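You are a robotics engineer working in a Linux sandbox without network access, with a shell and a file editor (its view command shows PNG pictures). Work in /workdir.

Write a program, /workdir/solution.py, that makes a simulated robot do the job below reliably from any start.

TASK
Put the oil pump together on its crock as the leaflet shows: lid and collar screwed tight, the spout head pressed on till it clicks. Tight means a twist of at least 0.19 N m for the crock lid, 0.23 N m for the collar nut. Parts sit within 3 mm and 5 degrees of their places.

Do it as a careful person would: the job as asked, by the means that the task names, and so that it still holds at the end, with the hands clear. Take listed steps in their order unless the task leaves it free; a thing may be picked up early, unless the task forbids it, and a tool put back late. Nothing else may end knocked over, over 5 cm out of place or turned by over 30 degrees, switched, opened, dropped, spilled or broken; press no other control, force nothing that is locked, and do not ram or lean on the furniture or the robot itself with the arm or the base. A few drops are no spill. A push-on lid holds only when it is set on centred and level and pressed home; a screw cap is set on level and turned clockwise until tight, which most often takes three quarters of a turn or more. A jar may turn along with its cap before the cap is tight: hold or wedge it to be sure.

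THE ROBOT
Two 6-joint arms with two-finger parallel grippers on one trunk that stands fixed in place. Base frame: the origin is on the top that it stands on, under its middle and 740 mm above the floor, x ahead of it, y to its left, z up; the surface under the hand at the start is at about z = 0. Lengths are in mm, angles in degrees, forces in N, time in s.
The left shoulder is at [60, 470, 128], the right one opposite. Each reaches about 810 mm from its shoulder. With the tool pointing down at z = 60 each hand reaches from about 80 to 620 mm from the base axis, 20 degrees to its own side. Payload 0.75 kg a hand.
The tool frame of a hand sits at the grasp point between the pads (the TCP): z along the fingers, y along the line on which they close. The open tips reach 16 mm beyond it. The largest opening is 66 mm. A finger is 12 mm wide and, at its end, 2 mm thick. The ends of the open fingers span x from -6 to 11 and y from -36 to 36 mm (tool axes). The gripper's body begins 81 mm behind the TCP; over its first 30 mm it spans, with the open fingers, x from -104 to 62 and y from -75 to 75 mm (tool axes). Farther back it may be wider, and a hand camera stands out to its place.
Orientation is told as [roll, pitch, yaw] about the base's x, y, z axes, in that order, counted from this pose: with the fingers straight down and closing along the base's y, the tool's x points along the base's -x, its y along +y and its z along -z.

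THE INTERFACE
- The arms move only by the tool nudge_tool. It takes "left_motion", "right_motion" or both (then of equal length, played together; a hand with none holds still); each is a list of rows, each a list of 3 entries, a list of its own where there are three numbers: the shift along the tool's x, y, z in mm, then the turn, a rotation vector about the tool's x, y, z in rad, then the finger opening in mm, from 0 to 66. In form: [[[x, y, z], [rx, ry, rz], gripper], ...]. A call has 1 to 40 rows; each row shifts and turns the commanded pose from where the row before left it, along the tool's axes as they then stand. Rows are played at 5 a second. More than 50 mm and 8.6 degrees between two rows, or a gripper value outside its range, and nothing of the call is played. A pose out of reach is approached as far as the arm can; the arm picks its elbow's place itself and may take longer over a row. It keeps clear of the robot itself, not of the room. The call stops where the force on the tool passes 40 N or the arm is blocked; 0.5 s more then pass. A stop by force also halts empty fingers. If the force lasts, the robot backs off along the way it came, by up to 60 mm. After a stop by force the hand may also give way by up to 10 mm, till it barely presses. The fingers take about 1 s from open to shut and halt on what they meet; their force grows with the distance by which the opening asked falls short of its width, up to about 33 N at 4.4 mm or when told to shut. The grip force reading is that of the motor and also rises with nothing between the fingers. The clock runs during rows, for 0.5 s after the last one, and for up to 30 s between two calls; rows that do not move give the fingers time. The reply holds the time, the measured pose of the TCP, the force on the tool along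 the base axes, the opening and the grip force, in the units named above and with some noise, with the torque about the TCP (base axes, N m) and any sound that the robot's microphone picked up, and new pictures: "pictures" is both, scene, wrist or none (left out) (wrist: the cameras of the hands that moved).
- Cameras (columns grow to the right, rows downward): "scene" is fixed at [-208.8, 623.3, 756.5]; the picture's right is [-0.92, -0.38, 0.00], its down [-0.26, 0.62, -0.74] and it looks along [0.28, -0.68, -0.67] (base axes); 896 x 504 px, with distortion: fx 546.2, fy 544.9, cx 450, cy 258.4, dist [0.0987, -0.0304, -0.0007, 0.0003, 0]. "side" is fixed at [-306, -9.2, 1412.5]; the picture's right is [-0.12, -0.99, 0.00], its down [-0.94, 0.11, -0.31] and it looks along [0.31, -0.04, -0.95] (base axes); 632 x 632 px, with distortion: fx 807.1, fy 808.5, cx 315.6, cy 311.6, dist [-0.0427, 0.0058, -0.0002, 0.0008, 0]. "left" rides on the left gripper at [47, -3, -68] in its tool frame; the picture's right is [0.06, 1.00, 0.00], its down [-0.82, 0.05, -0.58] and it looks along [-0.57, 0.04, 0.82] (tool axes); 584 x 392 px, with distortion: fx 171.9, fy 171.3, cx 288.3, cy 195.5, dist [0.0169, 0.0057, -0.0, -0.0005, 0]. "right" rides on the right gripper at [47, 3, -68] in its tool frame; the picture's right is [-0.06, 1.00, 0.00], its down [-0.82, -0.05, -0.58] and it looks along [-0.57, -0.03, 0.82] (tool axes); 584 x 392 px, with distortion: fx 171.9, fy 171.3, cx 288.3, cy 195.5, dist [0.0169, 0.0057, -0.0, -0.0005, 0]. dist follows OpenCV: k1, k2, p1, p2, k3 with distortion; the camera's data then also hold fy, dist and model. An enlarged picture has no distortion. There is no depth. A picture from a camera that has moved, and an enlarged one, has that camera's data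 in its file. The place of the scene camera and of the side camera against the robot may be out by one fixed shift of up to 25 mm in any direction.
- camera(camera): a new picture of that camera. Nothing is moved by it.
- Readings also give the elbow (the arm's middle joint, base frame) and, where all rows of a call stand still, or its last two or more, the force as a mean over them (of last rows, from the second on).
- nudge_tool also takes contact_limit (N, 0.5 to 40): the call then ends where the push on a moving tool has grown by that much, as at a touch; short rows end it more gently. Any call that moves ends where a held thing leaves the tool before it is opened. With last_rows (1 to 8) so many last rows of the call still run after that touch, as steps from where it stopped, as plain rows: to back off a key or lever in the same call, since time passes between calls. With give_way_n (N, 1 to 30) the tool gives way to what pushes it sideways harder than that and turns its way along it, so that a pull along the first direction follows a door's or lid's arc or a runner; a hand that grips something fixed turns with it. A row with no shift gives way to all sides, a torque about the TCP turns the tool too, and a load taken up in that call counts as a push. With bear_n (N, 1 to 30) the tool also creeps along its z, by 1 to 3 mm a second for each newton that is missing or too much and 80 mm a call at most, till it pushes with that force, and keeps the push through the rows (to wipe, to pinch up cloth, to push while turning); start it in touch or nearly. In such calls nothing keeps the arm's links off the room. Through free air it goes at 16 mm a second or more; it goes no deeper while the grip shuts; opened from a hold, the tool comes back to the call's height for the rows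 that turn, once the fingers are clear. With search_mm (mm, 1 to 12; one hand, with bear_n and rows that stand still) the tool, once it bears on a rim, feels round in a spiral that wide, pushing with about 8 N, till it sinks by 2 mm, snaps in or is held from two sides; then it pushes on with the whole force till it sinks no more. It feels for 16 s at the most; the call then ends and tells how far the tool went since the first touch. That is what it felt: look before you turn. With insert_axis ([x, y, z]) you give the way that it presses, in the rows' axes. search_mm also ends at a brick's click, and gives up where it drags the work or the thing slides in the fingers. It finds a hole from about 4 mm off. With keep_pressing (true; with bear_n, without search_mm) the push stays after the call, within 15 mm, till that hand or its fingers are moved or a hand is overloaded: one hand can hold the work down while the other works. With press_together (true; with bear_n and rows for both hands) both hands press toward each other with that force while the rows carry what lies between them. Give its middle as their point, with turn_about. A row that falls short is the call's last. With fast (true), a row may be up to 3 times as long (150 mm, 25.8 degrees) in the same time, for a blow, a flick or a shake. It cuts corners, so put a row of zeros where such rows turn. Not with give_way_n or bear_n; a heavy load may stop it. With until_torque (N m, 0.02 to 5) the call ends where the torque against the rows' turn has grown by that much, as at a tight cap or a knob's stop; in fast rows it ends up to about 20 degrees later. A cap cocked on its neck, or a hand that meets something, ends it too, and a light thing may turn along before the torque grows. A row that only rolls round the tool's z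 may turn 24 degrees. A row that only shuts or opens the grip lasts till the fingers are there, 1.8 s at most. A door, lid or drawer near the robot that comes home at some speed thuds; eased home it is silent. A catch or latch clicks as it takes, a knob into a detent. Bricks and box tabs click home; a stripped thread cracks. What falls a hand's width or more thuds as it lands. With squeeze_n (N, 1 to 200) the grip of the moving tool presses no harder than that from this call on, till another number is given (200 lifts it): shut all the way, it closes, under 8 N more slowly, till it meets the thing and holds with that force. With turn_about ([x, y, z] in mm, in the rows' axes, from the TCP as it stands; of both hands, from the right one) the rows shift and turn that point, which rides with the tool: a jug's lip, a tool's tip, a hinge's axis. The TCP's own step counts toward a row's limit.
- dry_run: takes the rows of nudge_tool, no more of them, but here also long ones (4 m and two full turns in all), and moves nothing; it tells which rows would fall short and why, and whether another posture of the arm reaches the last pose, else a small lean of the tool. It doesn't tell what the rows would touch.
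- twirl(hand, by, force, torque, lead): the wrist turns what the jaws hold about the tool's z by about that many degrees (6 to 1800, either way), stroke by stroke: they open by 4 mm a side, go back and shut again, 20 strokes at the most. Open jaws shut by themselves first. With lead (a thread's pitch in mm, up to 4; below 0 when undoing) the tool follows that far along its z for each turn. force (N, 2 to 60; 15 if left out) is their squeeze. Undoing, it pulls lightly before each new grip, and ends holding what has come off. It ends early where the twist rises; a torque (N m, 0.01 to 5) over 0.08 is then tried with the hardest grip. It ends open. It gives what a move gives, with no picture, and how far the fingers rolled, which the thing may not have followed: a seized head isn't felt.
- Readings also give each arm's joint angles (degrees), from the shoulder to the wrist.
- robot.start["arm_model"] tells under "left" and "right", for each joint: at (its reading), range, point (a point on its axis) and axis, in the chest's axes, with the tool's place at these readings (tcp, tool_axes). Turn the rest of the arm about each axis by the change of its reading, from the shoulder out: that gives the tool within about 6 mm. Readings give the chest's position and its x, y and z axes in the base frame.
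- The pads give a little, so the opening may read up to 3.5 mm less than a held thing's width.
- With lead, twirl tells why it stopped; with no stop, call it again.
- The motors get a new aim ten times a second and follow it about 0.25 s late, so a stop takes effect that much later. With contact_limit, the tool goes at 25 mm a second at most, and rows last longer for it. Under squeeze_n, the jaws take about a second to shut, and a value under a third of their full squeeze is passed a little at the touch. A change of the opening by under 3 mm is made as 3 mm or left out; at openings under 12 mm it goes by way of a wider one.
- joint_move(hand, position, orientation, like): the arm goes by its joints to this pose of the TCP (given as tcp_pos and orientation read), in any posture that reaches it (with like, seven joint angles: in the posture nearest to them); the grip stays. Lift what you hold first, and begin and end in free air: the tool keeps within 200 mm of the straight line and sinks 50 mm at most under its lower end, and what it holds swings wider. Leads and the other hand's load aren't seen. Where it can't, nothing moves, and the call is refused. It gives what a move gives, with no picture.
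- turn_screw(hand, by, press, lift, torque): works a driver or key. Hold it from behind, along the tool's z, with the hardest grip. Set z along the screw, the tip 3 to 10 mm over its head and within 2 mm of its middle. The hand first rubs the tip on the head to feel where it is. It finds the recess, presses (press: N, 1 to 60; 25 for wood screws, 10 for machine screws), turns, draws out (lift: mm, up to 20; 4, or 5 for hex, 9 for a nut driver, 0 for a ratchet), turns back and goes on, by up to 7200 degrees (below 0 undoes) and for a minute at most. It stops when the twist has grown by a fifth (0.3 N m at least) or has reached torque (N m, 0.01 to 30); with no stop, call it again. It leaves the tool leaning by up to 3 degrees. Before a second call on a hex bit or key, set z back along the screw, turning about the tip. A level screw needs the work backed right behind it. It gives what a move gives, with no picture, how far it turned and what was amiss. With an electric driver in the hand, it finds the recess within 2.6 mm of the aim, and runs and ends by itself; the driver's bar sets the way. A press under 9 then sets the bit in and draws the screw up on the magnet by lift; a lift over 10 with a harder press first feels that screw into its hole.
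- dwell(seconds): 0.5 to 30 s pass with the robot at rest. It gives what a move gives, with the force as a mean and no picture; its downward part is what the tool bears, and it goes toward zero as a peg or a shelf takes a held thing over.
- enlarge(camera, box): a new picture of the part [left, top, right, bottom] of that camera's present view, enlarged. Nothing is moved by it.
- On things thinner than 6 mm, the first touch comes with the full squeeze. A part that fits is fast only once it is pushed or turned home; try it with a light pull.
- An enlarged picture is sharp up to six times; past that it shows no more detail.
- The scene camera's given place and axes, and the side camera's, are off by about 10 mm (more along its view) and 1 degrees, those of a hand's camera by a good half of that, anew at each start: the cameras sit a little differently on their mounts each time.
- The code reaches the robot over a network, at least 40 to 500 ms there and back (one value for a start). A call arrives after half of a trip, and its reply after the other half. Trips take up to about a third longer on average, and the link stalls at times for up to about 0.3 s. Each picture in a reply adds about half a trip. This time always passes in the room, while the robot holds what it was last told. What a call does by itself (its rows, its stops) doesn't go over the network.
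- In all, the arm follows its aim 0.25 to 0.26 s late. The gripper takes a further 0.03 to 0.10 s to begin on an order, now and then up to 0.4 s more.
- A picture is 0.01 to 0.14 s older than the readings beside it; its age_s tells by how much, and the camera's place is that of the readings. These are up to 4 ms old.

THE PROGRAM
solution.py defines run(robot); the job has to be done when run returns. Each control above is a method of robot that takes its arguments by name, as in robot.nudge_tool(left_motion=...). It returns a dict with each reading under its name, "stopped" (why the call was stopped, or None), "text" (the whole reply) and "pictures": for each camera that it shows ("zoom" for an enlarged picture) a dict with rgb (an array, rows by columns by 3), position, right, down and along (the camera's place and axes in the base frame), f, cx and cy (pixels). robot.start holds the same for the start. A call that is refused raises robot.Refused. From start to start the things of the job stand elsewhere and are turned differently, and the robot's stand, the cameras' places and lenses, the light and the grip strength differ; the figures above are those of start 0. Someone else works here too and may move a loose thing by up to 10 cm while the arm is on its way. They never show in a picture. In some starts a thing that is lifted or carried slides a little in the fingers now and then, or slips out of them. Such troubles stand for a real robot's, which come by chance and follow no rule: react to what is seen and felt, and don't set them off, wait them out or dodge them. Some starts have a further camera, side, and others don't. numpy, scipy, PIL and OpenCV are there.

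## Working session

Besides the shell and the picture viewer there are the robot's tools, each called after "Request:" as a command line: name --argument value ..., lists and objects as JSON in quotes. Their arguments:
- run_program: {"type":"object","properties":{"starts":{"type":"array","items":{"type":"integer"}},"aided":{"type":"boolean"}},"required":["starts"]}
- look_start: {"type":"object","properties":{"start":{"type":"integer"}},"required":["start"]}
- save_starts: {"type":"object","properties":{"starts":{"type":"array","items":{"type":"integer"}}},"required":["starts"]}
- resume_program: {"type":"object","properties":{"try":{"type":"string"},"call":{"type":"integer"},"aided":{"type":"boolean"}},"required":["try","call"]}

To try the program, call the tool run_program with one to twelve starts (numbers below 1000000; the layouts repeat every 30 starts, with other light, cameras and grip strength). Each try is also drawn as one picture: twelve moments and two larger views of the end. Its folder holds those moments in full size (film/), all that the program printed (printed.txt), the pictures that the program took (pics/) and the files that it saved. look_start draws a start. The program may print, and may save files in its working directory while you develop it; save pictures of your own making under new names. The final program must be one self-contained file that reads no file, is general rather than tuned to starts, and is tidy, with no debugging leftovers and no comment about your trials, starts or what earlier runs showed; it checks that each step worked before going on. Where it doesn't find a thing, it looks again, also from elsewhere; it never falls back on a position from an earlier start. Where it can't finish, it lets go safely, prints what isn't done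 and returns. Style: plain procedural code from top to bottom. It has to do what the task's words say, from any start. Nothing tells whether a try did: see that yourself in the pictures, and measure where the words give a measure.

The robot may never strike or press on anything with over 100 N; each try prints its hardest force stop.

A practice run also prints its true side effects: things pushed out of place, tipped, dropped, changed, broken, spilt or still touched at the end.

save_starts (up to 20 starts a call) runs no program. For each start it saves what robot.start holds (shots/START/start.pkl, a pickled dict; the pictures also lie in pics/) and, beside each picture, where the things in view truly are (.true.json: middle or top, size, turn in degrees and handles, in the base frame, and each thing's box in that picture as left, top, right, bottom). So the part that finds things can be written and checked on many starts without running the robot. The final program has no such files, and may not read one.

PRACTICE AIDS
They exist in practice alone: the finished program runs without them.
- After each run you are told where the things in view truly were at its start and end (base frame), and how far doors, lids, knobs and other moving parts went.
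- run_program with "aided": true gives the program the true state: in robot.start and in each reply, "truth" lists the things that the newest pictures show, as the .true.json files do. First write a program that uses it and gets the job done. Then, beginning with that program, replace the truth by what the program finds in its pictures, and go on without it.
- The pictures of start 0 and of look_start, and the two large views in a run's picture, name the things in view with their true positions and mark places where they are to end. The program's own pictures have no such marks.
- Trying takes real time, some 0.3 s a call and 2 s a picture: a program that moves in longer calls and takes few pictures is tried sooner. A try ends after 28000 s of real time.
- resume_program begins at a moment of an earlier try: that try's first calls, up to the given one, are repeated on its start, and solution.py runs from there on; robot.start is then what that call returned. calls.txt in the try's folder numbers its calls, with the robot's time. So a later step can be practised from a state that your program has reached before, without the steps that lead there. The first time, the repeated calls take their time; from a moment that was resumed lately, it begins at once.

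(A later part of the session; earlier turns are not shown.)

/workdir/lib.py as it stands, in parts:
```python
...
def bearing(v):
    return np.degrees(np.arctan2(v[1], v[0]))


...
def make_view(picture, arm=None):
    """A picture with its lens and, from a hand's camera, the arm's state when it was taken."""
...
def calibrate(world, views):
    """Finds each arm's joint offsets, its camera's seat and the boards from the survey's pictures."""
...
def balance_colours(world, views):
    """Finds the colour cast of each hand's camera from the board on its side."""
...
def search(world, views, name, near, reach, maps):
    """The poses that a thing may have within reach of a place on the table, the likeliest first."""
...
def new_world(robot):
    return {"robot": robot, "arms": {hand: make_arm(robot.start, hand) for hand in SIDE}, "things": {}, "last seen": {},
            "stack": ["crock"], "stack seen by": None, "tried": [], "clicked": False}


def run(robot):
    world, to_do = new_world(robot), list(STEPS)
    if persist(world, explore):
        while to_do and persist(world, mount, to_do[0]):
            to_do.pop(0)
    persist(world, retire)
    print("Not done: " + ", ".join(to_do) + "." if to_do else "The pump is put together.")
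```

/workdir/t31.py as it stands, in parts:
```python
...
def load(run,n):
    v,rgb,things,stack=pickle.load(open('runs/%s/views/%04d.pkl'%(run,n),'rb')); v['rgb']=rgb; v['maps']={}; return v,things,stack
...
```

Request:
run_program --starts '[180,181,182,183,184,185,186,187,188,189,190,191]'

```text
start 180: the program ran to its end; ended at 988 s after 606 calls; force stops 0; side effects: none; picture: runs/041_start180/film.png
truly, at the start (base frame, mm): pump barrel middle [71.0, -350.0, 60.0], turned -38.0 degrees; valve ball middle [156.0, -165.0, 17.0], turned 26.0 degrees; pump spring middle [267.0, -188.0, 34.0], turned -82.0 degrees; piston rod middle [119.0, -278.0, 56.0], turned -95.0 degrees; crock lid middle [252.0, 157.0, 31.0], turned 111.0 degrees; collar nut middle [23.0, 155.0, 16.0], turned 78.0 degrees; spout head middle [50.0, 314.0, 25.0], turned -177.0 degrees; oil pump leaflet middle [434.0, -51.0, 133.0], turned -92.0 degrees; napkin middle [362.0, -571.0, 16.0], its own corners [[402.0, -603.0, 1.0], [350.0, -662.0, 16.0], [258.0, -541.0, 1.0], [460.0, -445.0, 1.0]], 34% lying open; stoneware crock middle [187.0, -20.0, 54.0], turned -90.0 degrees; blue drying board middle [167.0, 220.0, 4.0], turned -90.0 degrees; green drying board middle [171.0, -241.0, 15.0], turned -93.0 degrees
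truly, at the end (base frame, mm): pump barrel middle [186.0, -19.0, 88.0], turned -150.0 degrees; valve ball middle [186.0, -19.0, 40.0], turned 88.0 degrees; pump spring middle [185.0, -19.0, 78.0], turned -71.0 degrees; piston rod middle [186.0, -20.0, 152.0], turned -147.0 degrees; crock lid middle [186.0, -20.0, 117.0], turned 15.0 degrees; collar nut middle [186.0, -20.0, 142.0], turned 112.0 degrees; spout head middle [156.0, -19.0, 201.0], turned -92.0 degrees; green drying board middle [171.0, -241.0, 15.0], turned -93.0 degrees; blue drying board middle [167.0, 220.0, 4.0], turned -90.0 degrees; stoneware crock middle [186.0, -20.0, 54.0], turned -91.0 degrees; napkin middle [362.0, -571.0, 16.0], its own corners [[402.0, -603.0, 1.0], [350.0, -662.0, 16.0], [258.0, -541.0, 1.0], [460.0, -445.0, 1.0]], 34% lying open; oil pump leaflet middle [434.0, -51.0, 133.0], turned -92.0 degrees
Mishap: the fingers did not close on the collar.
The pump is put together.

start 181: the program ran to its end; ended at 855 s after 590 calls; force stops 0; side effects: none; picture: runs/041_start181/film.png
truly, at the start (base frame, mm): pump barrel middle [170.0, -296.0, 68.0], turned -62.0 degrees; valve ball middle [283.0, -202.0, 17.0], turned 152.0 degrees; pump spring middle [157.0, -171.0, 34.0], turned 83.0 degrees; piston rod middle [117.0, -290.0, 56.0], turned -90.0 degrees; crock lid middle [227.0, 220.0, 31.0], turned -90.0 degrees; collar nut middle [131.0, 85.0, 11.0], turned -100.0 degrees; spout head middle [6.0, 307.0, 17.0], turned -67.0 degrees; oil pump leaflet middle [435.0, -29.0, 133.0], turned -97.0 degrees; stoneware crock middle [187.0, -20.0, 54.0], turned -90.0 degrees; blue drying board middle [167.0, 220.0, 4.0], turned -90.0 degrees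; green drying board middle [167.0, -250.0, 15.0], turned -90.0 degrees
truly, at the end (base frame, mm): pump barrel middle [189.0, -23.0, 88.0], turned -135.0 degrees; valve ball middle [189.0, -23.0, 40.0], turned 77.0 degrees; pump spring middle [189.0, -23.0, 78.0], turned 81.0 degrees; piston rod middle [189.0, -23.0, 152.0], turned -146.0 degrees; crock lid middle [189.0, -22.0, 117.0], turned -34.0 degrees; collar nut middle [189.0, -22.0, 142.0], turned 70.0 degrees; spout head middle [160.0, -22.0, 202.0], turned -91.0 degrees; green drying board middle [167.0, -250.0, 15.0], turned -90.0 degrees; blue drying board middle [167.0, 220.0, 4.0], turned -90.0 degrees; stoneware crock middle [189.0, -22.0, 54.0], turned -93.0 degrees; napkin middle [362.0, -571.0, 16.0], its own corners [[403.0, -603.0, 1.0], [351.0, -662.0, 16.0], [258.0, -541.0, 1.0], [460.0, -445.0, 1.0]], 34% lying open; oil pump leaflet middle [435.0, -29.0, 133.0], turned -97.0 degrees
The pump is put together.

start 182: the program ran to its end; ended at 832 s after 581 calls; force stops 0; side effects: none; picture: runs/041_start182/film.png
truly, at the start (base frame, mm): pump barrel middle [65.0, -248.0, 68.0], turned 0.0 degrees; valve ball middle [181.0, -193.0, 17.0], turned 105.0 degrees; pump spring middle [232.0, -205.0, 34.0], turned -90.0 degrees; piston rod middle [117.0, -290.0, 56.0], turned -90.0 degrees; crock lid middle [223.0, 122.0, 31.0], turned -26.0 degrees; collar nut middle [23.0, 164.0, 16.0], turned -150.0 degrees; spout head middle [249.0, 287.0, 25.0], turned 139.0 degrees; oil pump leaflet middle [436.0, -15.0, 133.0], turned -88.0 degrees; stoneware crock middle [187.0, -20.0, 54.0], turned -90.0 degrees; green drying board middle [167.0, -250.0,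 15.0], turned -90.0 degrees; blue drying board middle [167.0, 220.0, 4.0], turned -90.0 degrees
truly, at the end (base frame, mm): pump barrel middle [189.0, -22.0, 88.0], turned 88.0 degrees; valve ball middle [189.0, -22.0, 40.0], turned 142.0 degrees; pump spring middle [189.0, -23.0, 78.0], turned -101.0 degrees; piston rod middle [188.0, -23.0, 152.0], turned -24.0 degrees; crock lid middle [188.0, -22.0, 117.0], turned -114.0 degrees; collar nut middle [188.0, -22.0, 142.0], turned -21.0 degrees; spout head middle [158.0, -22.0, 201.0], turned -90.0 degrees; green drying board middle [165.0, -251.0, 15.0], turned -90.0 degrees; blue drying board middle [167.0, 220.0, 4.0], turned -90.0 degrees; napkin middle [362.0, -571.0, 16.0], its own corners [[402.0, -603.0, 1.0], [350.0, -662.0, 16.0], [258.0, -541.0, 1.0], [460.0, -445.0, 1.0]], 34% lying open; stoneware crock middle [188.0, -22.0, 54.0], turned -92.0 degrees; oil pump leaflet middle [436.0, -15.0, 133.0], turned -88.0 degrees
The pump is put together.

start 183: the program ran to its end; ended at 932 s after 572 calls; force stops 0; side effects: none; picture: runs/041_start183/film.png
truly, at the start (base frame, mm): pump barrel middle [49.0, -223.0, 68.0], turned 72.0 degrees; valve ball middle [117.0, -205.0, 17.0], turned -90.0 degrees; pump spring middle [266.0, -180.0, 34.0], turned 40.0 degrees; piston rod middle [117.0, -290.0, 56.0], turned -90.0 degrees; crock lid middle [225.0, 186.0, 31.0], turned -170.0 degrees; collar nut middle [104.0, 88.0, 11.0], turned -90.0 degrees; spout head middle [4.0, 277.0, 17.0], turned -120.0 degrees; oil pump leaflet middle [439.0, 55.0, 133.0], turned -98.0 degrees; stoneware crock middle [187.0, -20.0, 54.0], turned -90.0 degrees; blue drying board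 middle [167.0, 220.0, 4.0], turned -90.0 degrees; green drying board middle [167.0, -250.0, 15.0], turned -90.0 degrees
truly, at the end (base frame, mm): pump barrel middle [190.0, -22.0, 88.0], turned -54.0 degrees; valve ball middle [190.0, -22.0, 40.0], turned -105.0 degrees; pump spring middle [190.0, -22.0, 78.0], turned 47.0 degrees; piston rod middle [190.0, -23.0, 152.0], turned -150.0 degrees; crock lid middle [190.0, -23.0, 117.0], turned 91.0 degrees; collar nut middle [190.0, -23.0, 142.0], turned -32.0 degrees; spout head middle [160.0, -22.0, 202.0], turned -91.0 degrees; green drying board middle [166.0, -251.0, 15.0], turned -90.0 degrees; blue drying board middle [167.0, 220.0, 4.0], turned -90.0 degrees; stoneware crock middle [190.0, -23.0, 54.0], turned -94.0 degrees; napkin middle [362.0, -571.0, 16.0], its own corners [[402.0, -603.0, 1.0], [350.0, -662.0, 16.0], [258.0, -541.0, 1.0], [460.0, -445.0, 1.0]], 34% lying open; oil pump leaflet middle [439.0, 55.0, 133.0], turned -98.0 degrees
The pump is put together.

start 184: the program ran to its end; ended at 947 s after 595 calls; force stops 0; side effects: none; picture: runs/041_start184/film.png
truly, at the start (base frame, mm): pump barrel middle [221.0, -374.0, 60.0], turned -91.0 degrees; valve ball middle [156.0, -167.0, 17.0], turned 74.0 degrees; pump spring middle [13.0, -139.0, 12.0], turned -99.0 degrees; piston rod middle [105.0, -264.0, 56.0], turned -93.0 degrees; crock lid middle [242.0, 137.0, 31.0], turned 15.0 degrees; collar nut middle [112.0, 138.0, 19.0], turned 173.0 degrees; spout head middle [153.0, 302.0, 25.0], turned 80.0 degrees; oil pump leaflet middle [443.0, -5.0, 133.0], turned -95.0 degrees; stoneware crock middle [187.0, -20.0, 54.0], turned -90.0 degrees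; blue drying board middle [171.0, 229.0, 4.0], turned -93.0 degrees; green drying board middle [157.0, -227.0, 15.0], turned -93.0 degrees; napkin middle [362.0, -571.0, 16.0], its own corners [[402.0, -603.0, 1.0], [350.0, -662.0, 16.0], [258.0, -541.0, 1.0], [460.0, -445.0, 1.0]], 34% lying open
truly, at the end (base frame, mm): pump barrel middle [189.0, -22.0, 88.0], turned -149.0 degrees; valve ball middle [189.0, -22.0, 40.0], turned 16.0 degrees; pump spring middle [189.0, -23.0, 78.0], turned -31.0 degrees; piston rod middle [189.0, -21.0, 152.0], turned -149.0 degrees; crock lid middle [189.0, -21.0, 117.0], turned -87.0 degrees; collar nut middle [189.0, -21.0, 142.0], turned -140.0 degrees; spout head middle [159.0, -21.0, 201.0], turned -90.0 degrees; blue drying board middle [171.0, 229.0, 4.0], turned -93.0 degrees; green drying board middle [157.0, -228.0, 15.0], turned -93.0 degrees; napkin middle [362.0, -571.0, 16.0], its own corners [[402.0, -603.0, 1.0], [350.0, -662.0, 16.0], [258.0, -541.0, 1.0], [460.0, -445.0, 1.0]], 34% lying open; stoneware crock middle [189.0, -21.0, 54.0], turned -93.0 degrees; oil pump leaflet middle [443.0, -5.0, 133.0], turned -95.0 degrees
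The pump is put together.

start 185: the program ran to its end; ended at 1949 s after 1192 calls; force stops 0; side effects: none; picture: runs/041_start185/film.png
truly, at the start (base frame, mm): pump barrel middle [27.0, -328.0, 68.0], turned 167.0 degrees; valve ball middle [15.0, -154.0, 9.0], turned 102.0 degrees; pump spring middle [237.0, -151.0, 26.0], turned 72.0 degrees; piston rod middle [79.0, -298.0, 56.0], turned -92.0 degrees; crock lid middle [177.0, 220.0, 31.0], turned -90.0 degrees; collar nut middle [218.0, 107.0, 17.0], turned 53.0 degrees; spout head middle [5.0, 273.0, 25.0], turned -113.0 degrees; oil pump leaflet middle [378.0, 11.0, 133.0], turned -90.0 degrees; stoneware crock middle [137.0, -20.0, 54.0], turned -90.0 degrees; blue drying board middle [117.0, 220.0, 4.0], turned -90.0 degrees; green drying board middle [130.0, -260.0, 15.0], turned -92.0 degrees
truly, at the end (base frame, mm): pump barrel middle [139.0, -22.0, 88.0], turned -138.0 degrees; valve ball middle [139.0, -22.0, 40.0], turned 76.0 degrees; pump spring middle [140.0, -22.0, 78.0], turned 76.0 degrees; piston rod middle [139.0, -22.0, 152.0], turned -108.0 degrees; crock lid middle [139.0, -22.0, 117.0], turned -30.0 degrees; collar nut middle [139.0, -22.0, 142.0], turned -25.0 degrees; spout head middle [6.0, 271.0, 25.0], turned -113.0 degrees; green drying board middle [130.0, -260.0, 15.0], turned -92.0 degrees; blue drying board middle [117.0, 220.0, 4.0], turned -90.0 degrees; napkin middle [312.0, -571.0, 16.0], its own corners [[353.0, -603.0, 1.0], [301.0, -662.0, 16.0], [208.0, -541.0, 1.0], [410.0, -445.0, 1.0]], 34% lying open; stoneware crock middle [139.0, -22.0, 54.0], turned -95.0 degrees; oil pump leaflet middle [378.0, 11.0, 133.0], turned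 -90.0 degrees
Mishap: the fingers did not close on the lid.
The collar caught on its way in; aiming again.
The collar caught on its way in; aiming again.
The collar caught on its way in; aiming again.
The collar caught on its way in; aiming again.
Mishap: the left hand does not come to rest where it should.
Mishap: the left hand does not come to rest where it should.
Mishap: the left hand does not come to rest where it should.
The collar caught on its way in; aiming again.
The collar caught on its way in; aiming again.
Mishap: the crock is not where it was.
Mishap: the crock is nowhere to be seen.
Mishap: the crock is nowhere to be seen.
Mishap: the crock is nowhere to be seen.
Mishap: the crock is nowhere to be seen.
Mishap: the crock is nowhere to be seen.
Not done: spout.

start 186: the program ran to its end; ended at 865 s after 609 calls; force stops 0; side effects: none; picture: runs/041_start186/film.png
truly, at the start (base frame, mm): pump barrel middle [-23.0, -339.0, 15.0], turned -84.0 degrees; valve ball middle [136.0, -155.0, 9.0], turned -104.0 degrees; pump spring middle [63.0, -150.0, 11.0], turned 7.0 degrees; piston rod middle [115.0, -307.0, 56.0], turned -84.0 degrees; crock lid middle [175.0, 123.0, 30.0], turned 108.0 degrees; collar nut middle [82.0, 238.0, 19.0], turned -81.0 degrees; spout head middle [228.0, 364.0, 17.0], turned 72.0 degrees; oil pump leaflet middle [436.0, -57.0, 133.0], turned -89.0 degrees; stoneware crock middle [187.0, -20.0, 54.0], turned -90.0 degrees; green drying board middle [161.0, -262.0, 15.0], turned -84.0 degrees; blue drying board middle [125.0, 227.0, 4.0], turned -86.0 degrees
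truly, at the end (base frame, mm): pump barrel middle [188.0, -20.0, 88.0], turned -168.0 degrees; valve ball middle [188.0, -20.0, 40.0], turned 27.0 degrees; pump spring middle [188.0, -20.0, 78.0], turned -108.0 degrees; piston rod middle [188.0, -20.0, 152.0], turned -45.0 degrees; crock lid middle [187.0, -21.0, 117.0], turned 162.0 degrees; collar nut middle [187.0, -21.0, 142.0], turned -159.0 degrees; spout head middle [158.0, -20.0, 202.0], turned -91.0 degrees; green drying board middle [161.0, -262.0, 15.0], turned -84.0 degrees; blue drying board middle [125.0, 227.0, 4.0], turned -86.0 degrees; stoneware crock middle [187.0, -21.0, 54.0], turned -91.0 degrees; oil pump leaflet middle [436.0, -57.0, 133.0], turned -89.0 degrees; napkin middle [362.0, -571.0, 16.0], its own corners [[403.0, -603.0, 1.0], [351.0, -662.0, 16.0], [258.0, -541.0, 1.0], [460.0, -445.0, 1.0]], 34% lying open
The pump is put together.

start 187: the program ran to its end; ended at 950 s after 583 calls; force stops 0; side effects: none; picture: runs/041_start187/film.png
truly, at the start (base frame, mm): pump barrel middle [16.0, -235.0, 60.0], turned -55.0 degrees; valve ball middle [274.0, -203.0, 17.0], turned 100.0 degrees; pump spring middle [115.0, -166.0, 34.0], turned 117.0 degrees; piston rod middle [117.0, -290.0, 56.0], turned -90.0 degrees; crock lid middle [227.0, 220.0, 31.0], turned -90.0 degrees; collar nut middle [266.0, 129.0, 19.0], turned 86.0 degrees; spout head middle [98.0, 245.0, 25.0], turned 25.0 degrees; oil pump leaflet middle [439.0, -57.0, 133.0], turned -98.0 degrees; stoneware crock middle [187.0, -20.0, 54.0], turned -90.0 degrees; blue drying board middle [167.0, 220.0, 4.0], turned -90.0 degrees; green drying board middle [167.0, -250.0, 15.0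], turned -90.0 degrees
truly, at the end (base frame, mm): pump barrel middle [188.0, -21.0, 88.0], turned -171.0 degrees; valve ball middle [188.0, -21.0, 40.0], turned 44.0 degrees; pump spring middle [188.0, -21.0, 78.0], turned 112.0 degrees; piston rod middle [188.0, -21.0, 152.0], turned -146.0 degrees; crock lid middle [188.0, -21.0, 117.0], turned -21.0 degrees; collar nut middle [188.0, -21.0, 142.0], turned -3.0 degrees; spout head middle [158.0, -21.0, 201.0], turned -90.0 degrees; green drying board middle [172.0, -246.0, 15.0], turned -89.0 degrees; blue drying board middle [167.0, 220.0, 4.0], turned -90.0 degrees; stoneware crock middle [188.0, -21.0, 54.0], turned -91.0 degrees; napkin middle [362.0, -571.0, 16.0], its own corners [[402.0, -603.0, 1.0], [350.0, -662.0, 16.0], [258.0, -541.0, 1.0], [460.0, -445.0, 1.0]], 34% lying open; oil pump leaflet middle [439.0, -57.0, 133.0], turned -98.0 degrees
Mishap: the lid is no longer where it was.
The pump is put together.

start 188: the program ran to its end; ended at 833 s after 594 calls; force stops 0; side effects: none; picture: runs/041_start188/film.png
truly, at the start (base frame, mm): pump barrel middle [41.0, -262.0, 68.0], turned -77.0 degrees; valve ball middle [295.0, -166.0, 9.0], turned 56.0 degrees; pump spring middle [64.0, -170.0, 34.0], turned 14.0 degrees; piston rod middle [102.0, -279.0, 56.0], turned -76.0 degrees; crock lid middle [71.0, 154.0, 31.0], turned 17.0 degrees; collar nut middle [218.0, 97.0, 11.0], turned 64.0 degrees; spout head middle [108.0, 321.0, 25.0], turned -126.0 degrees; oil pump leaflet middle [423.0, -46.0, 133.0], turned -90.0 degrees; stoneware crock middle [187.0, -20.0, 54.0], turned -90.0 degrees; green drying board middle [141.0, -228.0, 15.0], turned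 -76.0 degrees; blue drying board middle [120.0, 217.0, 4.0], turned -81.0 degrees
truly, at the end (base frame, mm): pump barrel middle [187.0, -21.0, 88.0], turned -14.0 degrees; valve ball middle [187.0, -21.0, 40.0], turned -166.0 degrees; pump spring middle [187.0, -21.0, 78.0], turned -3.0 degrees; piston rod middle [187.0, -22.0, 152.0], turned -34.0 degrees; crock lid middle [187.0, -21.0, 117.0], turned 102.0 degrees; collar nut middle [187.0, -21.0, 142.0], turned -139.0 degrees; spout head middle [157.0, -22.0, 202.0], turned -90.0 degrees; green drying board middle [140.0, -229.0, 15.0], turned -76.0 degrees; blue drying board middle [120.0, 217.0, 4.0], turned -81.0 degrees; napkin middle [362.0, -571.0, 16.0], its own corners [[403.0, -603.0, 1.0], [351.0, -662.0, 16.0], [258.0, -541.0, 1.0], [460.0, -445.0, 1.0]], 34% lying open; stoneware crock middle [187.0, -21.0, 54.0], turned -92.0 degrees; oil pump leaflet middle [423.0, -46.0, 133.0], turned -90.0 degrees
The pump is put together.

start 189: the program ran to its end; ended at 905 s after 557 calls; force stops 0; side effects: none; picture: runs/041_start189/film.png
truly, at the start (base frame, mm): pump barrel middle [255.0, -213.0, 68.0], turned 39.0 degrees; valve ball middle [145.0, -172.0, 17.0], turned -61.0 degrees; pump spring middle [16.0, -203.0, 11.0], turned 98.0 degrees; piston rod middle [137.0, -302.0, 56.0], turned -77.0 degrees; crock lid middle [224.0, 198.0, 31.0], turned 125.0 degrees; collar nut middle [108.0, 164.0, 19.0], turned 77.0 degrees; spout head middle [18.0, 287.0, 17.0], turned -26.0 degrees; oil pump leaflet middle [443.0, -24.0, 133.0], turned -92.0 degrees; stoneware crock middle [187.0, -20.0, 54.0], turned -90.0 degrees; blue drying board middle [167.0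, 220.0, 4.0], turned -90.0 degrees; green drying board middle [177.0, -252.0, 15.0], turned -77.0 degrees
truly, at the end (base frame, mm): pump barrel middle [191.0, -28.0, 88.0], turned 119.0 degrees; valve ball middle [191.0, -28.0, 40.0], turned -29.0 degrees; pump spring middle [191.0, -28.0, 78.0], turned 119.0 degrees; piston rod middle [191.0, -28.0, 152.0], turned -35.0 degrees; crock lid middle [191.0, -28.0, 117.0], turned 7.0 degrees; collar nut middle [191.0, -28.0, 142.0], turned 123.0 degrees; spout head middle [162.0, -28.0, 202.0], turned -91.0 degrees; green drying board middle [177.0, -252.0, 15.0], turned -78.0 degrees; blue drying board middle [167.0, 220.0, 4.0], turned -90.0 degrees; stoneware crock middle [191.0, -28.0, 54.0], turned -106.0 degrees; napkin middle [362.0, -571.0, 16.0], its own corners [[403.0, -603.0, 1.0], [351.0, -662.0, 16.0], [258.0, -541.0, 1.0], [460.0, -445.0, 1.0]], 34% lying open; oil pump leaflet middle [443.0, -24.0, 133.0], turned -92.0 degrees
The pump is put together.

start 190: the program ran to its end; ended at 997 s after 546 calls; force stops 0; side effects: none; picture: runs/041_start190/film.png
truly, at the start (base frame, mm): pump barrel middle [72.0, -252.0, 68.0], turned 87.0 degrees; valve ball middle [64.0, -151.0, 9.0], turned -53.0 degrees; pump spring middle [134.0, -184.0, 34.0], turned 83.0 degrees; piston rod middle [116.0, -304.0, 56.0], turned -90.0 degrees; crock lid middle [227.0, 219.0, 31.0], turned -93.0 degrees; collar nut middle [127.0, 114.0, 17.0], turned -99.0 degrees; spout head middle [76.0, 257.0, 25.0], turned -59.0 degrees; oil pump leaflet middle [439.0, 37.0, 133.0], turned -86.0 degrees; stoneware crock middle [187.0, -20.0, 54.0], turned -90.0 degrees; blue drying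 board middle [167.0, 222.0, 4.0], turned -93.0 degrees; green drying board middle [166.0, -264.0, 15.0], turned -90.0 degrees
truly, at the end (base frame, mm): pump barrel middle [191.0, -22.0, 88.0], turned 160.0 degrees; valve ball middle [191.0, -22.0, 40.0], turned -40.0 degrees; pump spring middle [191.0, -22.0, 78.0], turned 77.0 degrees; piston rod middle [190.0, -22.0, 152.0], turned -36.0 degrees; crock lid middle [190.0, -22.0, 117.0], turned -56.0 degrees; collar nut middle [190.0, -22.0, 142.0], turned -29.0 degrees; spout head middle [160.0, -22.0, 201.0], turned -91.0 degrees; green drying board middle [166.0, -264.0, 15.0], turned -90.0 degrees; blue drying board middle [167.0, 222.0, 4.0], turned -93.0 degrees; stoneware crock middle [190.0, -22.0, 54.0], turned -94.0 degrees; napkin middle [362.0, -571.0, 16.0], its own corners [[403.0, -603.0, 1.0], [351.0, -662.0, 16.0], [258.0, -541.0, 1.0], [460.0, -445.0, 1.0]], 34% lying open; oil pump leaflet middle [439.0, 37.0, 133.0], turned -86.0 degrees
The pump is put together.

start 191: the program ran to its end; ended at 873 s after 585 calls; force stops 0; side effects: none; picture: runs/041_start191/film.png
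truly, at the start (base frame, mm): pump barrel middle [191.0, -258.0, 68.0], turned -168.0 degrees; valve ball middle [266.0, -203.0, 17.0], turned 84.0 degrees; pump spring middle [141.0, -202.0, 34.0], turned -82.0 degrees; piston rod middle [103.0, -294.0, 56.0], turned -89.0 degrees; crock lid middle [236.0, 152.0, 31.0], turned -20.0 degrees; collar nut middle [58.0, 136.0, 19.0], turned 64.0 degrees; spout head middle [182.0, 288.0, 25.0], turned -155.0 degrees; oil pump leaflet middle [436.0, 68.0, 133.0], turned -88.0 degrees; stoneware crock middle [187.0, -20.0, 54.0], turned -90.0 degrees; blue drying board middle [169.0, 215.0, 4.0], turned -86.0 degrees; green drying board middle [152.0, -253.0, 15.0], turned -89.0 degrees
truly, at the end (base frame, mm): pump barrel middle [197.0, -28.0, 88.0], turned 85.0 degrees; valve ball middle [197.0, -28.0, 40.0], turned 44.0 degrees; pump spring middle [196.0, -28.0, 78.0], turned -94.0 degrees; piston rod middle [197.0, -28.0, 152.0], turned -151.0 degrees; crock lid middle [197.0, -27.0, 117.0], turned -129.0 degrees; collar nut middle [197.0, -27.0, 142.0], turned 15.0 degrees; spout head middle [167.0, -27.0, 201.0], turned -92.0 degrees; green drying board middle [152.0, -254.0, 15.0], turned -89.0 degrees; blue drying board middle [168.0, 215.0, 4.0], turned -86.0 degrees; oil pump leaflet middle [436.0, 68.0, 133.0], turned -88.0 degrees; stoneware crock middle [197.0, -27.0, 54.0], turned -105.0 degrees; napkin middle [362.0, -571.0, 16.0], its own corners [[402.0, -603.0, 1.0], [350.0, -662.0, 16.0], [258.0, -541.0, 1.0], [460.0, -445.0, 1.0]], 34% lying open
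The pump is put together.
```

View /workdir/runs/041_start185/film.png

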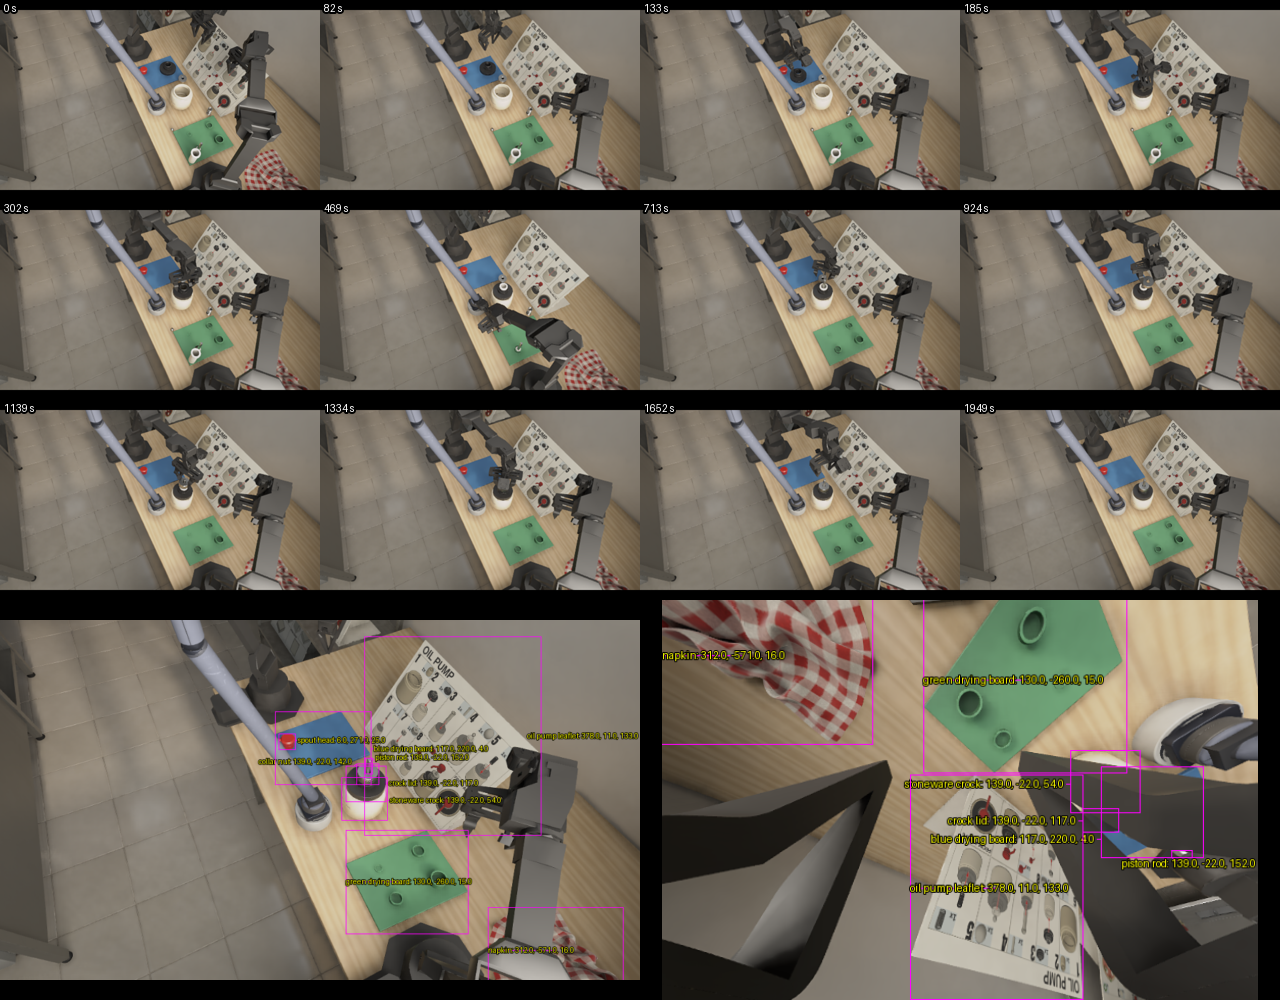

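```bash
cd /workdir; ls runs/041_start185/ runs/041_start185/pics | head -40; ls runs/041_start185/pics | wc -l; cat res.py
```

```text
runs/041_start185/:
calls.txt
film
film.png
pics
printed.txt
solution.py

runs/041_start185/pics:
000_left.json
000_left.png
000_right.json
000_right.png
000_scene.json
000_scene.png
000_side.json
000_side.png
003_zoom.json
003_zoom.png
004_zoom.json
004_zoom.png
007_zoom.json
007_zoom.png
008_zoom.json
008_zoom.png
011_zoom.json
011_zoom.png
012_zoom.json
012_zoom.png
014_zoom.json
014_zoom.png
015_zoom.json
015_zoom.png
018_zoom.json
018_zoom.png
019_zoom.json
019_zoom.png
021_zoom.json
021_zoom.png
022_zoom.json
506
import sys
# usage: python res.py STEPS run/w_file ...   (STEPS: how many steps to go on for)
open('/workdir/solution.py','w').write('''import sys; sys.path.insert(0,'/workdir')
import dev, lib
from dev import *
FILES=%r
def run(robot):
    def gap(f):
        w=pickle.load(open('/workdir/runs/'+f+'.pkl','rb'))[0]
        return sum(np.linalg.norm(a['read'][:3,3]+a['bias']-robot.start[h+'_tcp_pos']) for h,a in w['arms'].items())
    f=min(FILES,key=gap); print(f,'%%.1f'%%gap(f)); hooks(); w=again(robot,'/workdir/runs/'+f+'.pkl')
    names=list(lib.STEPS); names=names[names.index(f.split('_')[-2]):][:%d]
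    try:
        for n in names:
            if not lib.persist(w,lib.mount,n): print('FAILED',n); break
        lib.persist(w,lib.retire)
    except Exception: log(traceback.format_exc()); print(traceback.format_exc()[-900:])
'''%(sys.argv[2:],int(sys.argv[1])))
```

```bash
cd /workdir && ls runs/041_start185/pics | grep png | tr '\n' ' ' | cut -c1-3500; echo; sed -n 1,5p runs/041_start185/calls.txt; cat runs/041_start185/pics/003_zoom.json; cat mont.py
```

```text
000_left.png 000_right.png 000_scene.png 000_side.png 003_zoom.png 004_zoom.png 007_zoom.png 008_zoom.png 011_zoom.png 012_zoom.png 014_zoom.png 015_zoom.png 018_zoom.png 019_zoom.png 021_zoom.png 022_zoom.png 025_zoom.png 026_zoom.png 028_zoom.png 029_zoom.png 032_zoom.png 033_zoom.png 035_zoom.png 037_zoom.png 039_zoom.png 040_zoom.png 044_zoom.png 047_zoom.png 050_zoom.png 071_zoom.png 073_zoom.png 076_zoom.png 078_zoom.png 081_zoom.png 084_zoom.png 1000_zoom.png 1002_zoom.png 1003_zoom.png 1005_zoom.png 1006_zoom.png 1008_zoom.png 1009_zoom.png 1011_zoom.png 1012_zoom.png 1014_zoom.png 1015_zoom.png 1017_zoom.png 1018_zoom.png 1021_zoom.png 1023_zoom.png 1026_zoom.png 1028_zoom.png 1030_zoom.png 1032_zoom.png 1034_zoom.png 1036_zoom.png 1038_zoom.png 1040_zoom.png 1044_zoom.png 1045_zoom.png 1047_zoom.png 1048_zoom.png 1050_zoom.png 1051_zoom.png 1053_zoom.png 1054_zoom.png 1056_zoom.png 1057_zoom.png 1059_zoom.png 1060_zoom.png 1062_zoom.png 1063_zoom.png 1065_zoom.png 1066_zoom.png 1068_zoom.png 1069_zoom.png 1071_zoom.png 1072_zoom.png 1074_zoom.png 1075_zoom.png 1079_zoom.png 107_zoom.png 1081_zoom.png 1083_zoom.png 1085_zoom.png 1087_zoom.png 1089_zoom.png 1091_zoom.png 1093_zoom.png 1095_zoom.png 1097_zoom.png 1101_zoom.png 1102_zoom.png 1104_zoom.png 1105_zoom.png 1107_zoom.png 1108_zoom.png 1110_zoom.png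 1111_zoom.png 1113_zoom.png 1114_zoom.png 1116_zoom.png 1117_zoom.png 1119_zoom.png 1120_zoom.png 1122_zoom.png 1123_zoom.png 1125_zoom.png 1126_zoom.png 1128_zoom.png 1129_zoom.png 1131_zoom.png 1132_zoom.png 1136_zoom.png 1138_zoom.png 1140_zoom.png 1142_zoom.png 1144_zoom.png 1146_zoom.png 1148_zoom.png 1150_zoom.png 1152_zoom.png 1154_zoom.png 1158_zoom.png 1159_zoom.png 1161_zoom.png 1162_zoom.png 1164_zoom.png 1165_zoom.png 1167_zoom.png 1168_zoom.png 1170_zoom.png 1171_zoom.png 1173_zoom.png 1174_zoom.png 1176_zoom.png 1177_zoom.png 1179_zoom.png 1180_zoom.png 1182_zoom.png 1183_zoom.png 1185_zoom.png 1186_zoom.png 1188_zoom.png 1189_zoom.png 1193_zoom.png 1195_zoom.png 1197_zoom.png 1199_zoom.png 1201_zoom.png 1203_zoom.png 1205_zoom.png 1207_zoom.png 1209_zoom.png 1211_zoom.png 1215_zoom.png 1216_zoom.png 1218_zoom.png 1219_zoom.png 1221_zoom.png 1222_zoom.png 1224_zoom.png 1225_zoom.png 1227_zoom.png 1228_zoom.png 1230_zoom.png 1231_zoom.png 1233_zoom.png 1234_zoom.png 1236_zoom.png 1237_zoom.png 1239_zoom.png 1240_zoom.png 1242_zoom.png 1243_zoom.png 1245_zoom.png 1246_zoom.png 1249_zoom.png 1252_zoom.png 1254_zoom.png 1256_zoom.png 127_zoom.png 148_zoom.png 206_zoom.png 209_zoom.png 211_zoom.png 215_zoom.png 234_zoom.png 244_zoom.png 280_zoom.png 282_zoom.png 285_zoom.png 307_zoom.png 315_zoom.png 328_zoom.png 331_zoom.png 334_zoom.png 337_zoom.png 359_zoom.png 367_zoom.png 387_zoom.png 390_zoom.png 392_zoom.png 396_zoom.png 416_zoom.png 425_zoom.png 426_zoom.png 453_zoom.png 456_zoom.png 458_zoom.png 461_zoom.png 482_zoom.png 486_zoom.png 527_zoom.png 533_zoom.png 573_zoom.png 578_zoom.png 601_zoom.png 606_zoom.png 630_zoom.png 657_zoom.png 667_zoom.png 676_zoom.png 688_zoom.png 689_zoom.png 692_zoom.png 714_zoom.png 721_zoom.png 761_zoom.png 767_zoom.png 807_zoom.png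 814_zoom.png 850_zoom.png 920_zoom.png 922_zoom.png 926_zoom.png 946_zoom.png 953_zoom.png 972_zoom.png 974_zoom.png 977_zoom.png 979_zoom.png 981_zoom.png 983_zoom.png 987_zoom.png 988_zoom.png 990_zoom.png 991_zoom.png 993_zoom.png 994_zoom.png 996_zoom.png 997_zoom.png 999_zoom.png 

1 1.5 s nudge_tool
2 4.1 s nudge_tool
3 4.5 s enlarge
4 5.1 s enlarge
5 7.7 s nudge_tool
{"position": [220.2, 210.5, 368.9], "right": [0.6577, 0.7532, -0.0002], "down": [0.6156, -0.5374, 0.5764], "along": [0.4341, -0.3792, -0.8172], "f": 298.4, "cx": 285.6, "cy": 331.0, "age_s": 0.096}import sys,cv2,numpy as np
def mont(ims,cols,out,w=None,labels=None):
    ims=[cv2.imread(i) if isinstance(i,str) else i for i in ims]
    w=w or ims[0].shape[1]
    ims=[cv2.resize(i,(w,int(i.shape[0]*w/i.shape[1])),interpolation=cv2.INTER_AREA) for i in ims]
    h=max(i.shape[0] for i in ims)
    rows=-(-len(ims)//cols)
    o=np.zeros((rows*h,cols*w,3),np.uint8)
    for k,i in enumerate(ims):
        y,x=k//cols*h,k%cols*w
        o[y:y+i.shape[0],x:x+w]=i
        if labels: cv2.putText(o,str(labels[k]),(x+4,y+16),0,.5,(0,255,255),1)
    cv2.imwrite(out,o)
if __name__=='__main__':
    f=sys.argv[4:]
    mont(f,int(sys.argv[1]),sys.argv[3],int(sys.argv[2]),[x.split('/')[-1] for x in f])
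```

```bash
cd /workdir && python mont.py 4 440 v/a.png $(for n in 047 050 071 073 461 482 486 527 533 714 721 807 814 850 920 922 946 953 972 974; do echo runs/041_start185/pics/${n}_zoom.png; done)
```

```text
(no output)
```

View /workdir/v/a.png

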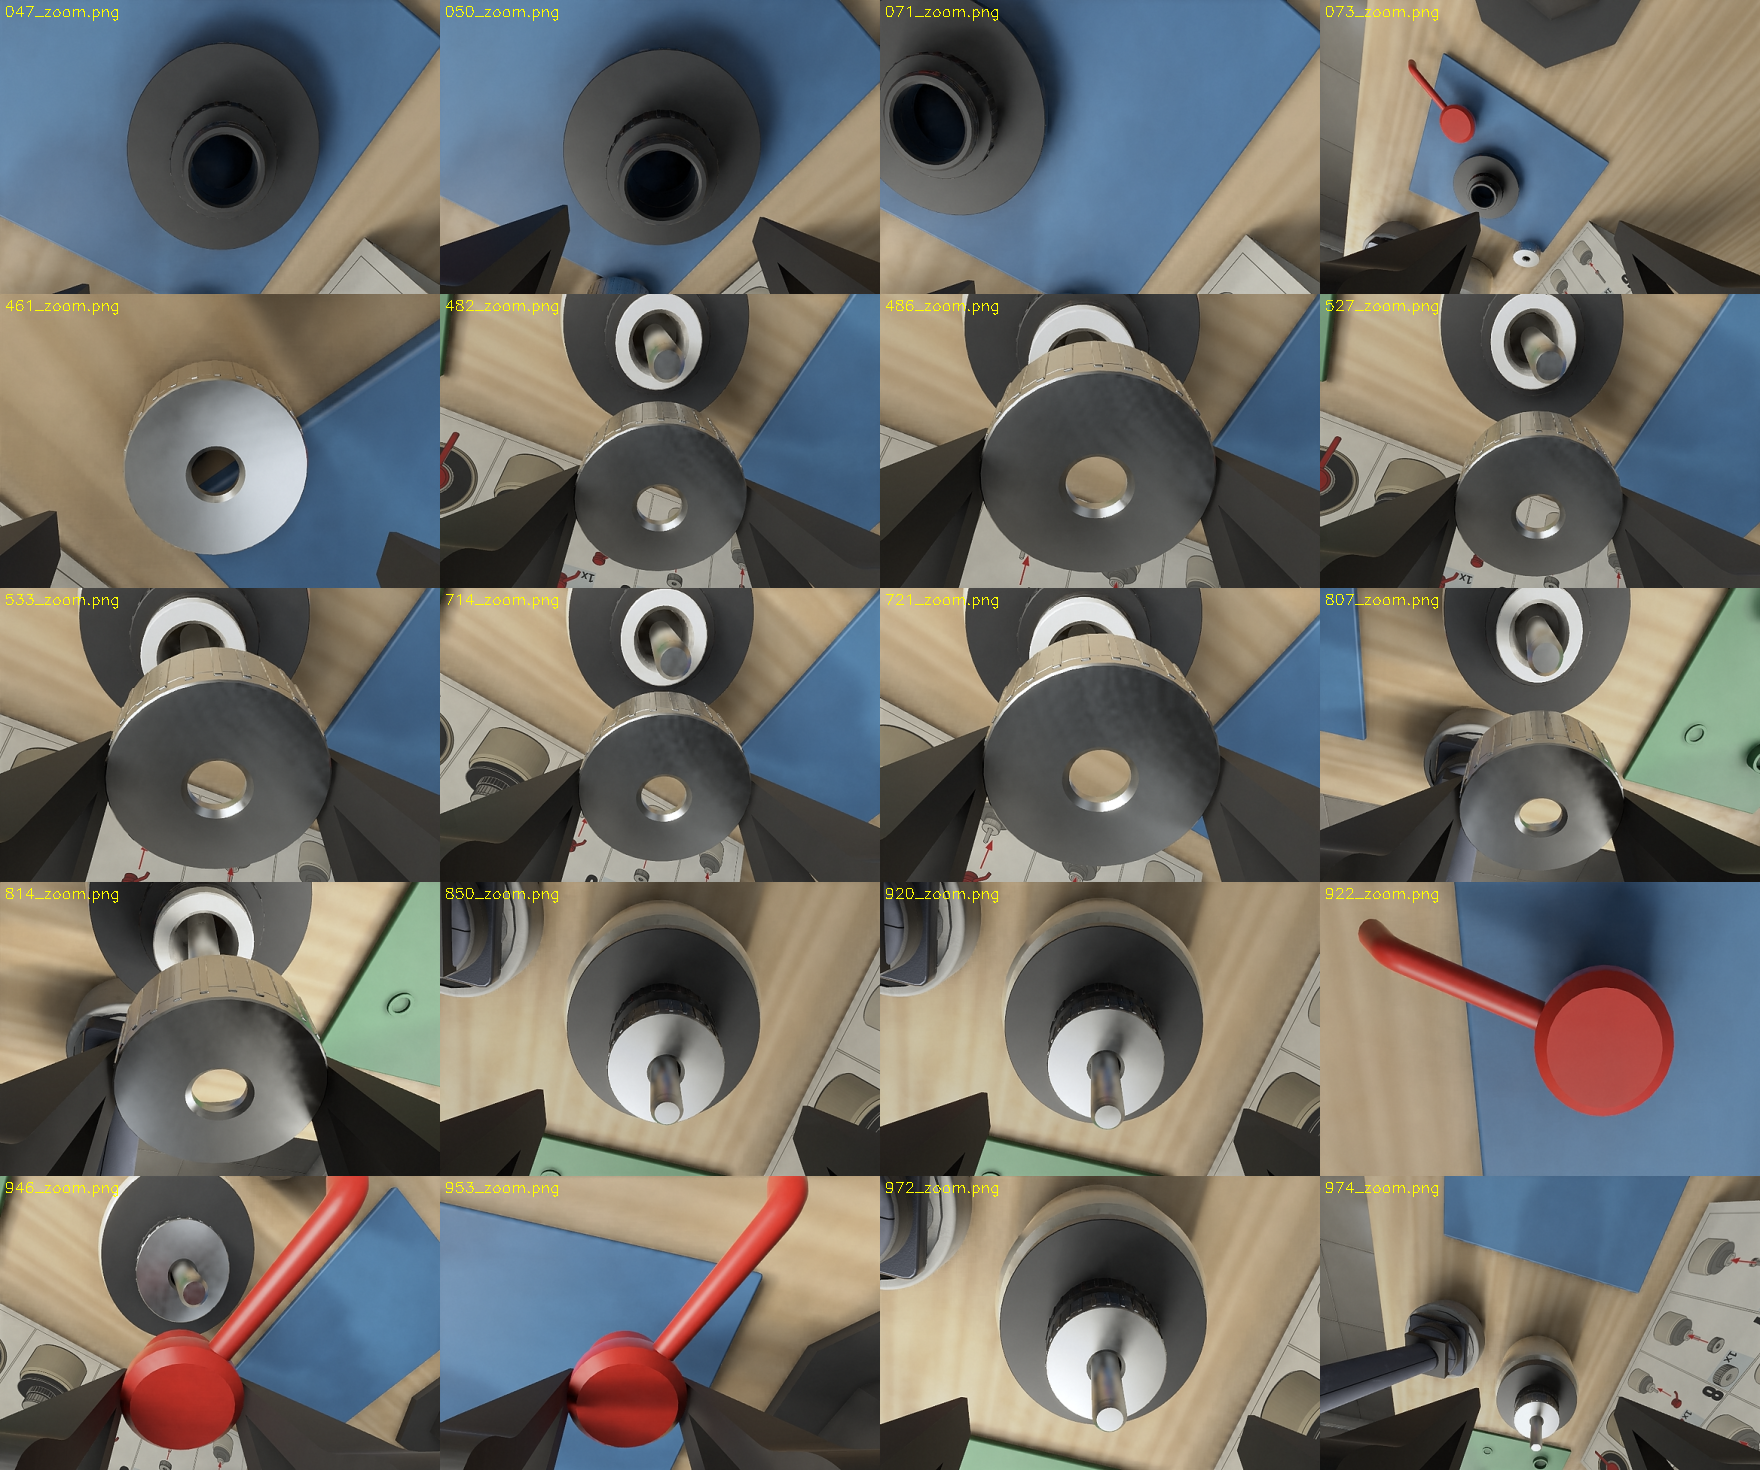

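Request:
save_starts --starts '[185,180]'

```text
shots/185: start.pkl, pics/000_scene.true.json, pics/000_right.true.json, pics/000_left.true.json, pics/000_side.true.json
shots/180: start.pkl, pics/000_scene.true.json, pics/000_right.true.json, pics/000_left.true.json, pics/000_side.true.json
```

```bash
cd /workdir && cat > off.py <<'EOF'
"""offline world from an unhooked run"""
from dev import *
import json,glob,re
class R: pass
def pic(run,n):
    b='runs/%s/pics/%03d_zoom'%(run,n); d=json.load(open(b+'.json')); d['rgb']=cv2.imread(b+'.png')[...,::-1].copy(); return d
def nums(run): return sorted(int(re.search(r'(\d+)_zoom',f).group(1)) for f in glob.glob('runs/%s/pics/*_zoom.png'%run))
def view(w,run,n,hand,width=66):
    a=w['arms'][hand]; a['width']=width; a['joints']=np.array([50,0,90,0,80,0.]); v=make_view(pic(run,n),a); v['n']=n; return v
def offline(run):
    r=R(); r.start=pickle.load(open('shots/%s/start.pkl'%run.split('start')[1],'rb')); w=new_world(r)
    vs=[view(w,run,n,('left','right')[k%2]) for k,n in enumerate(nums(run)[:22])]
    calibrate(w,vs); balance_colours(w,vs); return w,vs
if __name__=='__main__':
    w,vs=offline(sys.argv[1])
    for a in w['arms'].values(): print(a['name'],np.round(a['offsets'],2).tolist(),np.round(a['mount_error'],2).tolist())
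    for b in('blue','green'): print(b,w['things'][b][:3,3],bearing(w['things'][b][:3,0]))
    w['robot']=None; pickle.dump(w,open('v/off.pkl','wb'))
EOF
ls shots/185 && python off.py 041_start185
```

```text
pics
start.pkl
left [-1.01, -0.38, -0.48, 2.06, -0.8, 0.99] [-0.1, -0.08, -0.37, -5.89, -1.26, -14.35]
right [-0.95, -0.05, -0.32, 0.79, 0.26, -3.01] [-0.52, 0.13, 0.34, 0.71, 4.29, 4.93]
blue [124.1 219.5   0. ] -0.17514170409420066
green [ 135.6 -262.2    0. ] -2.0123947679689094
```

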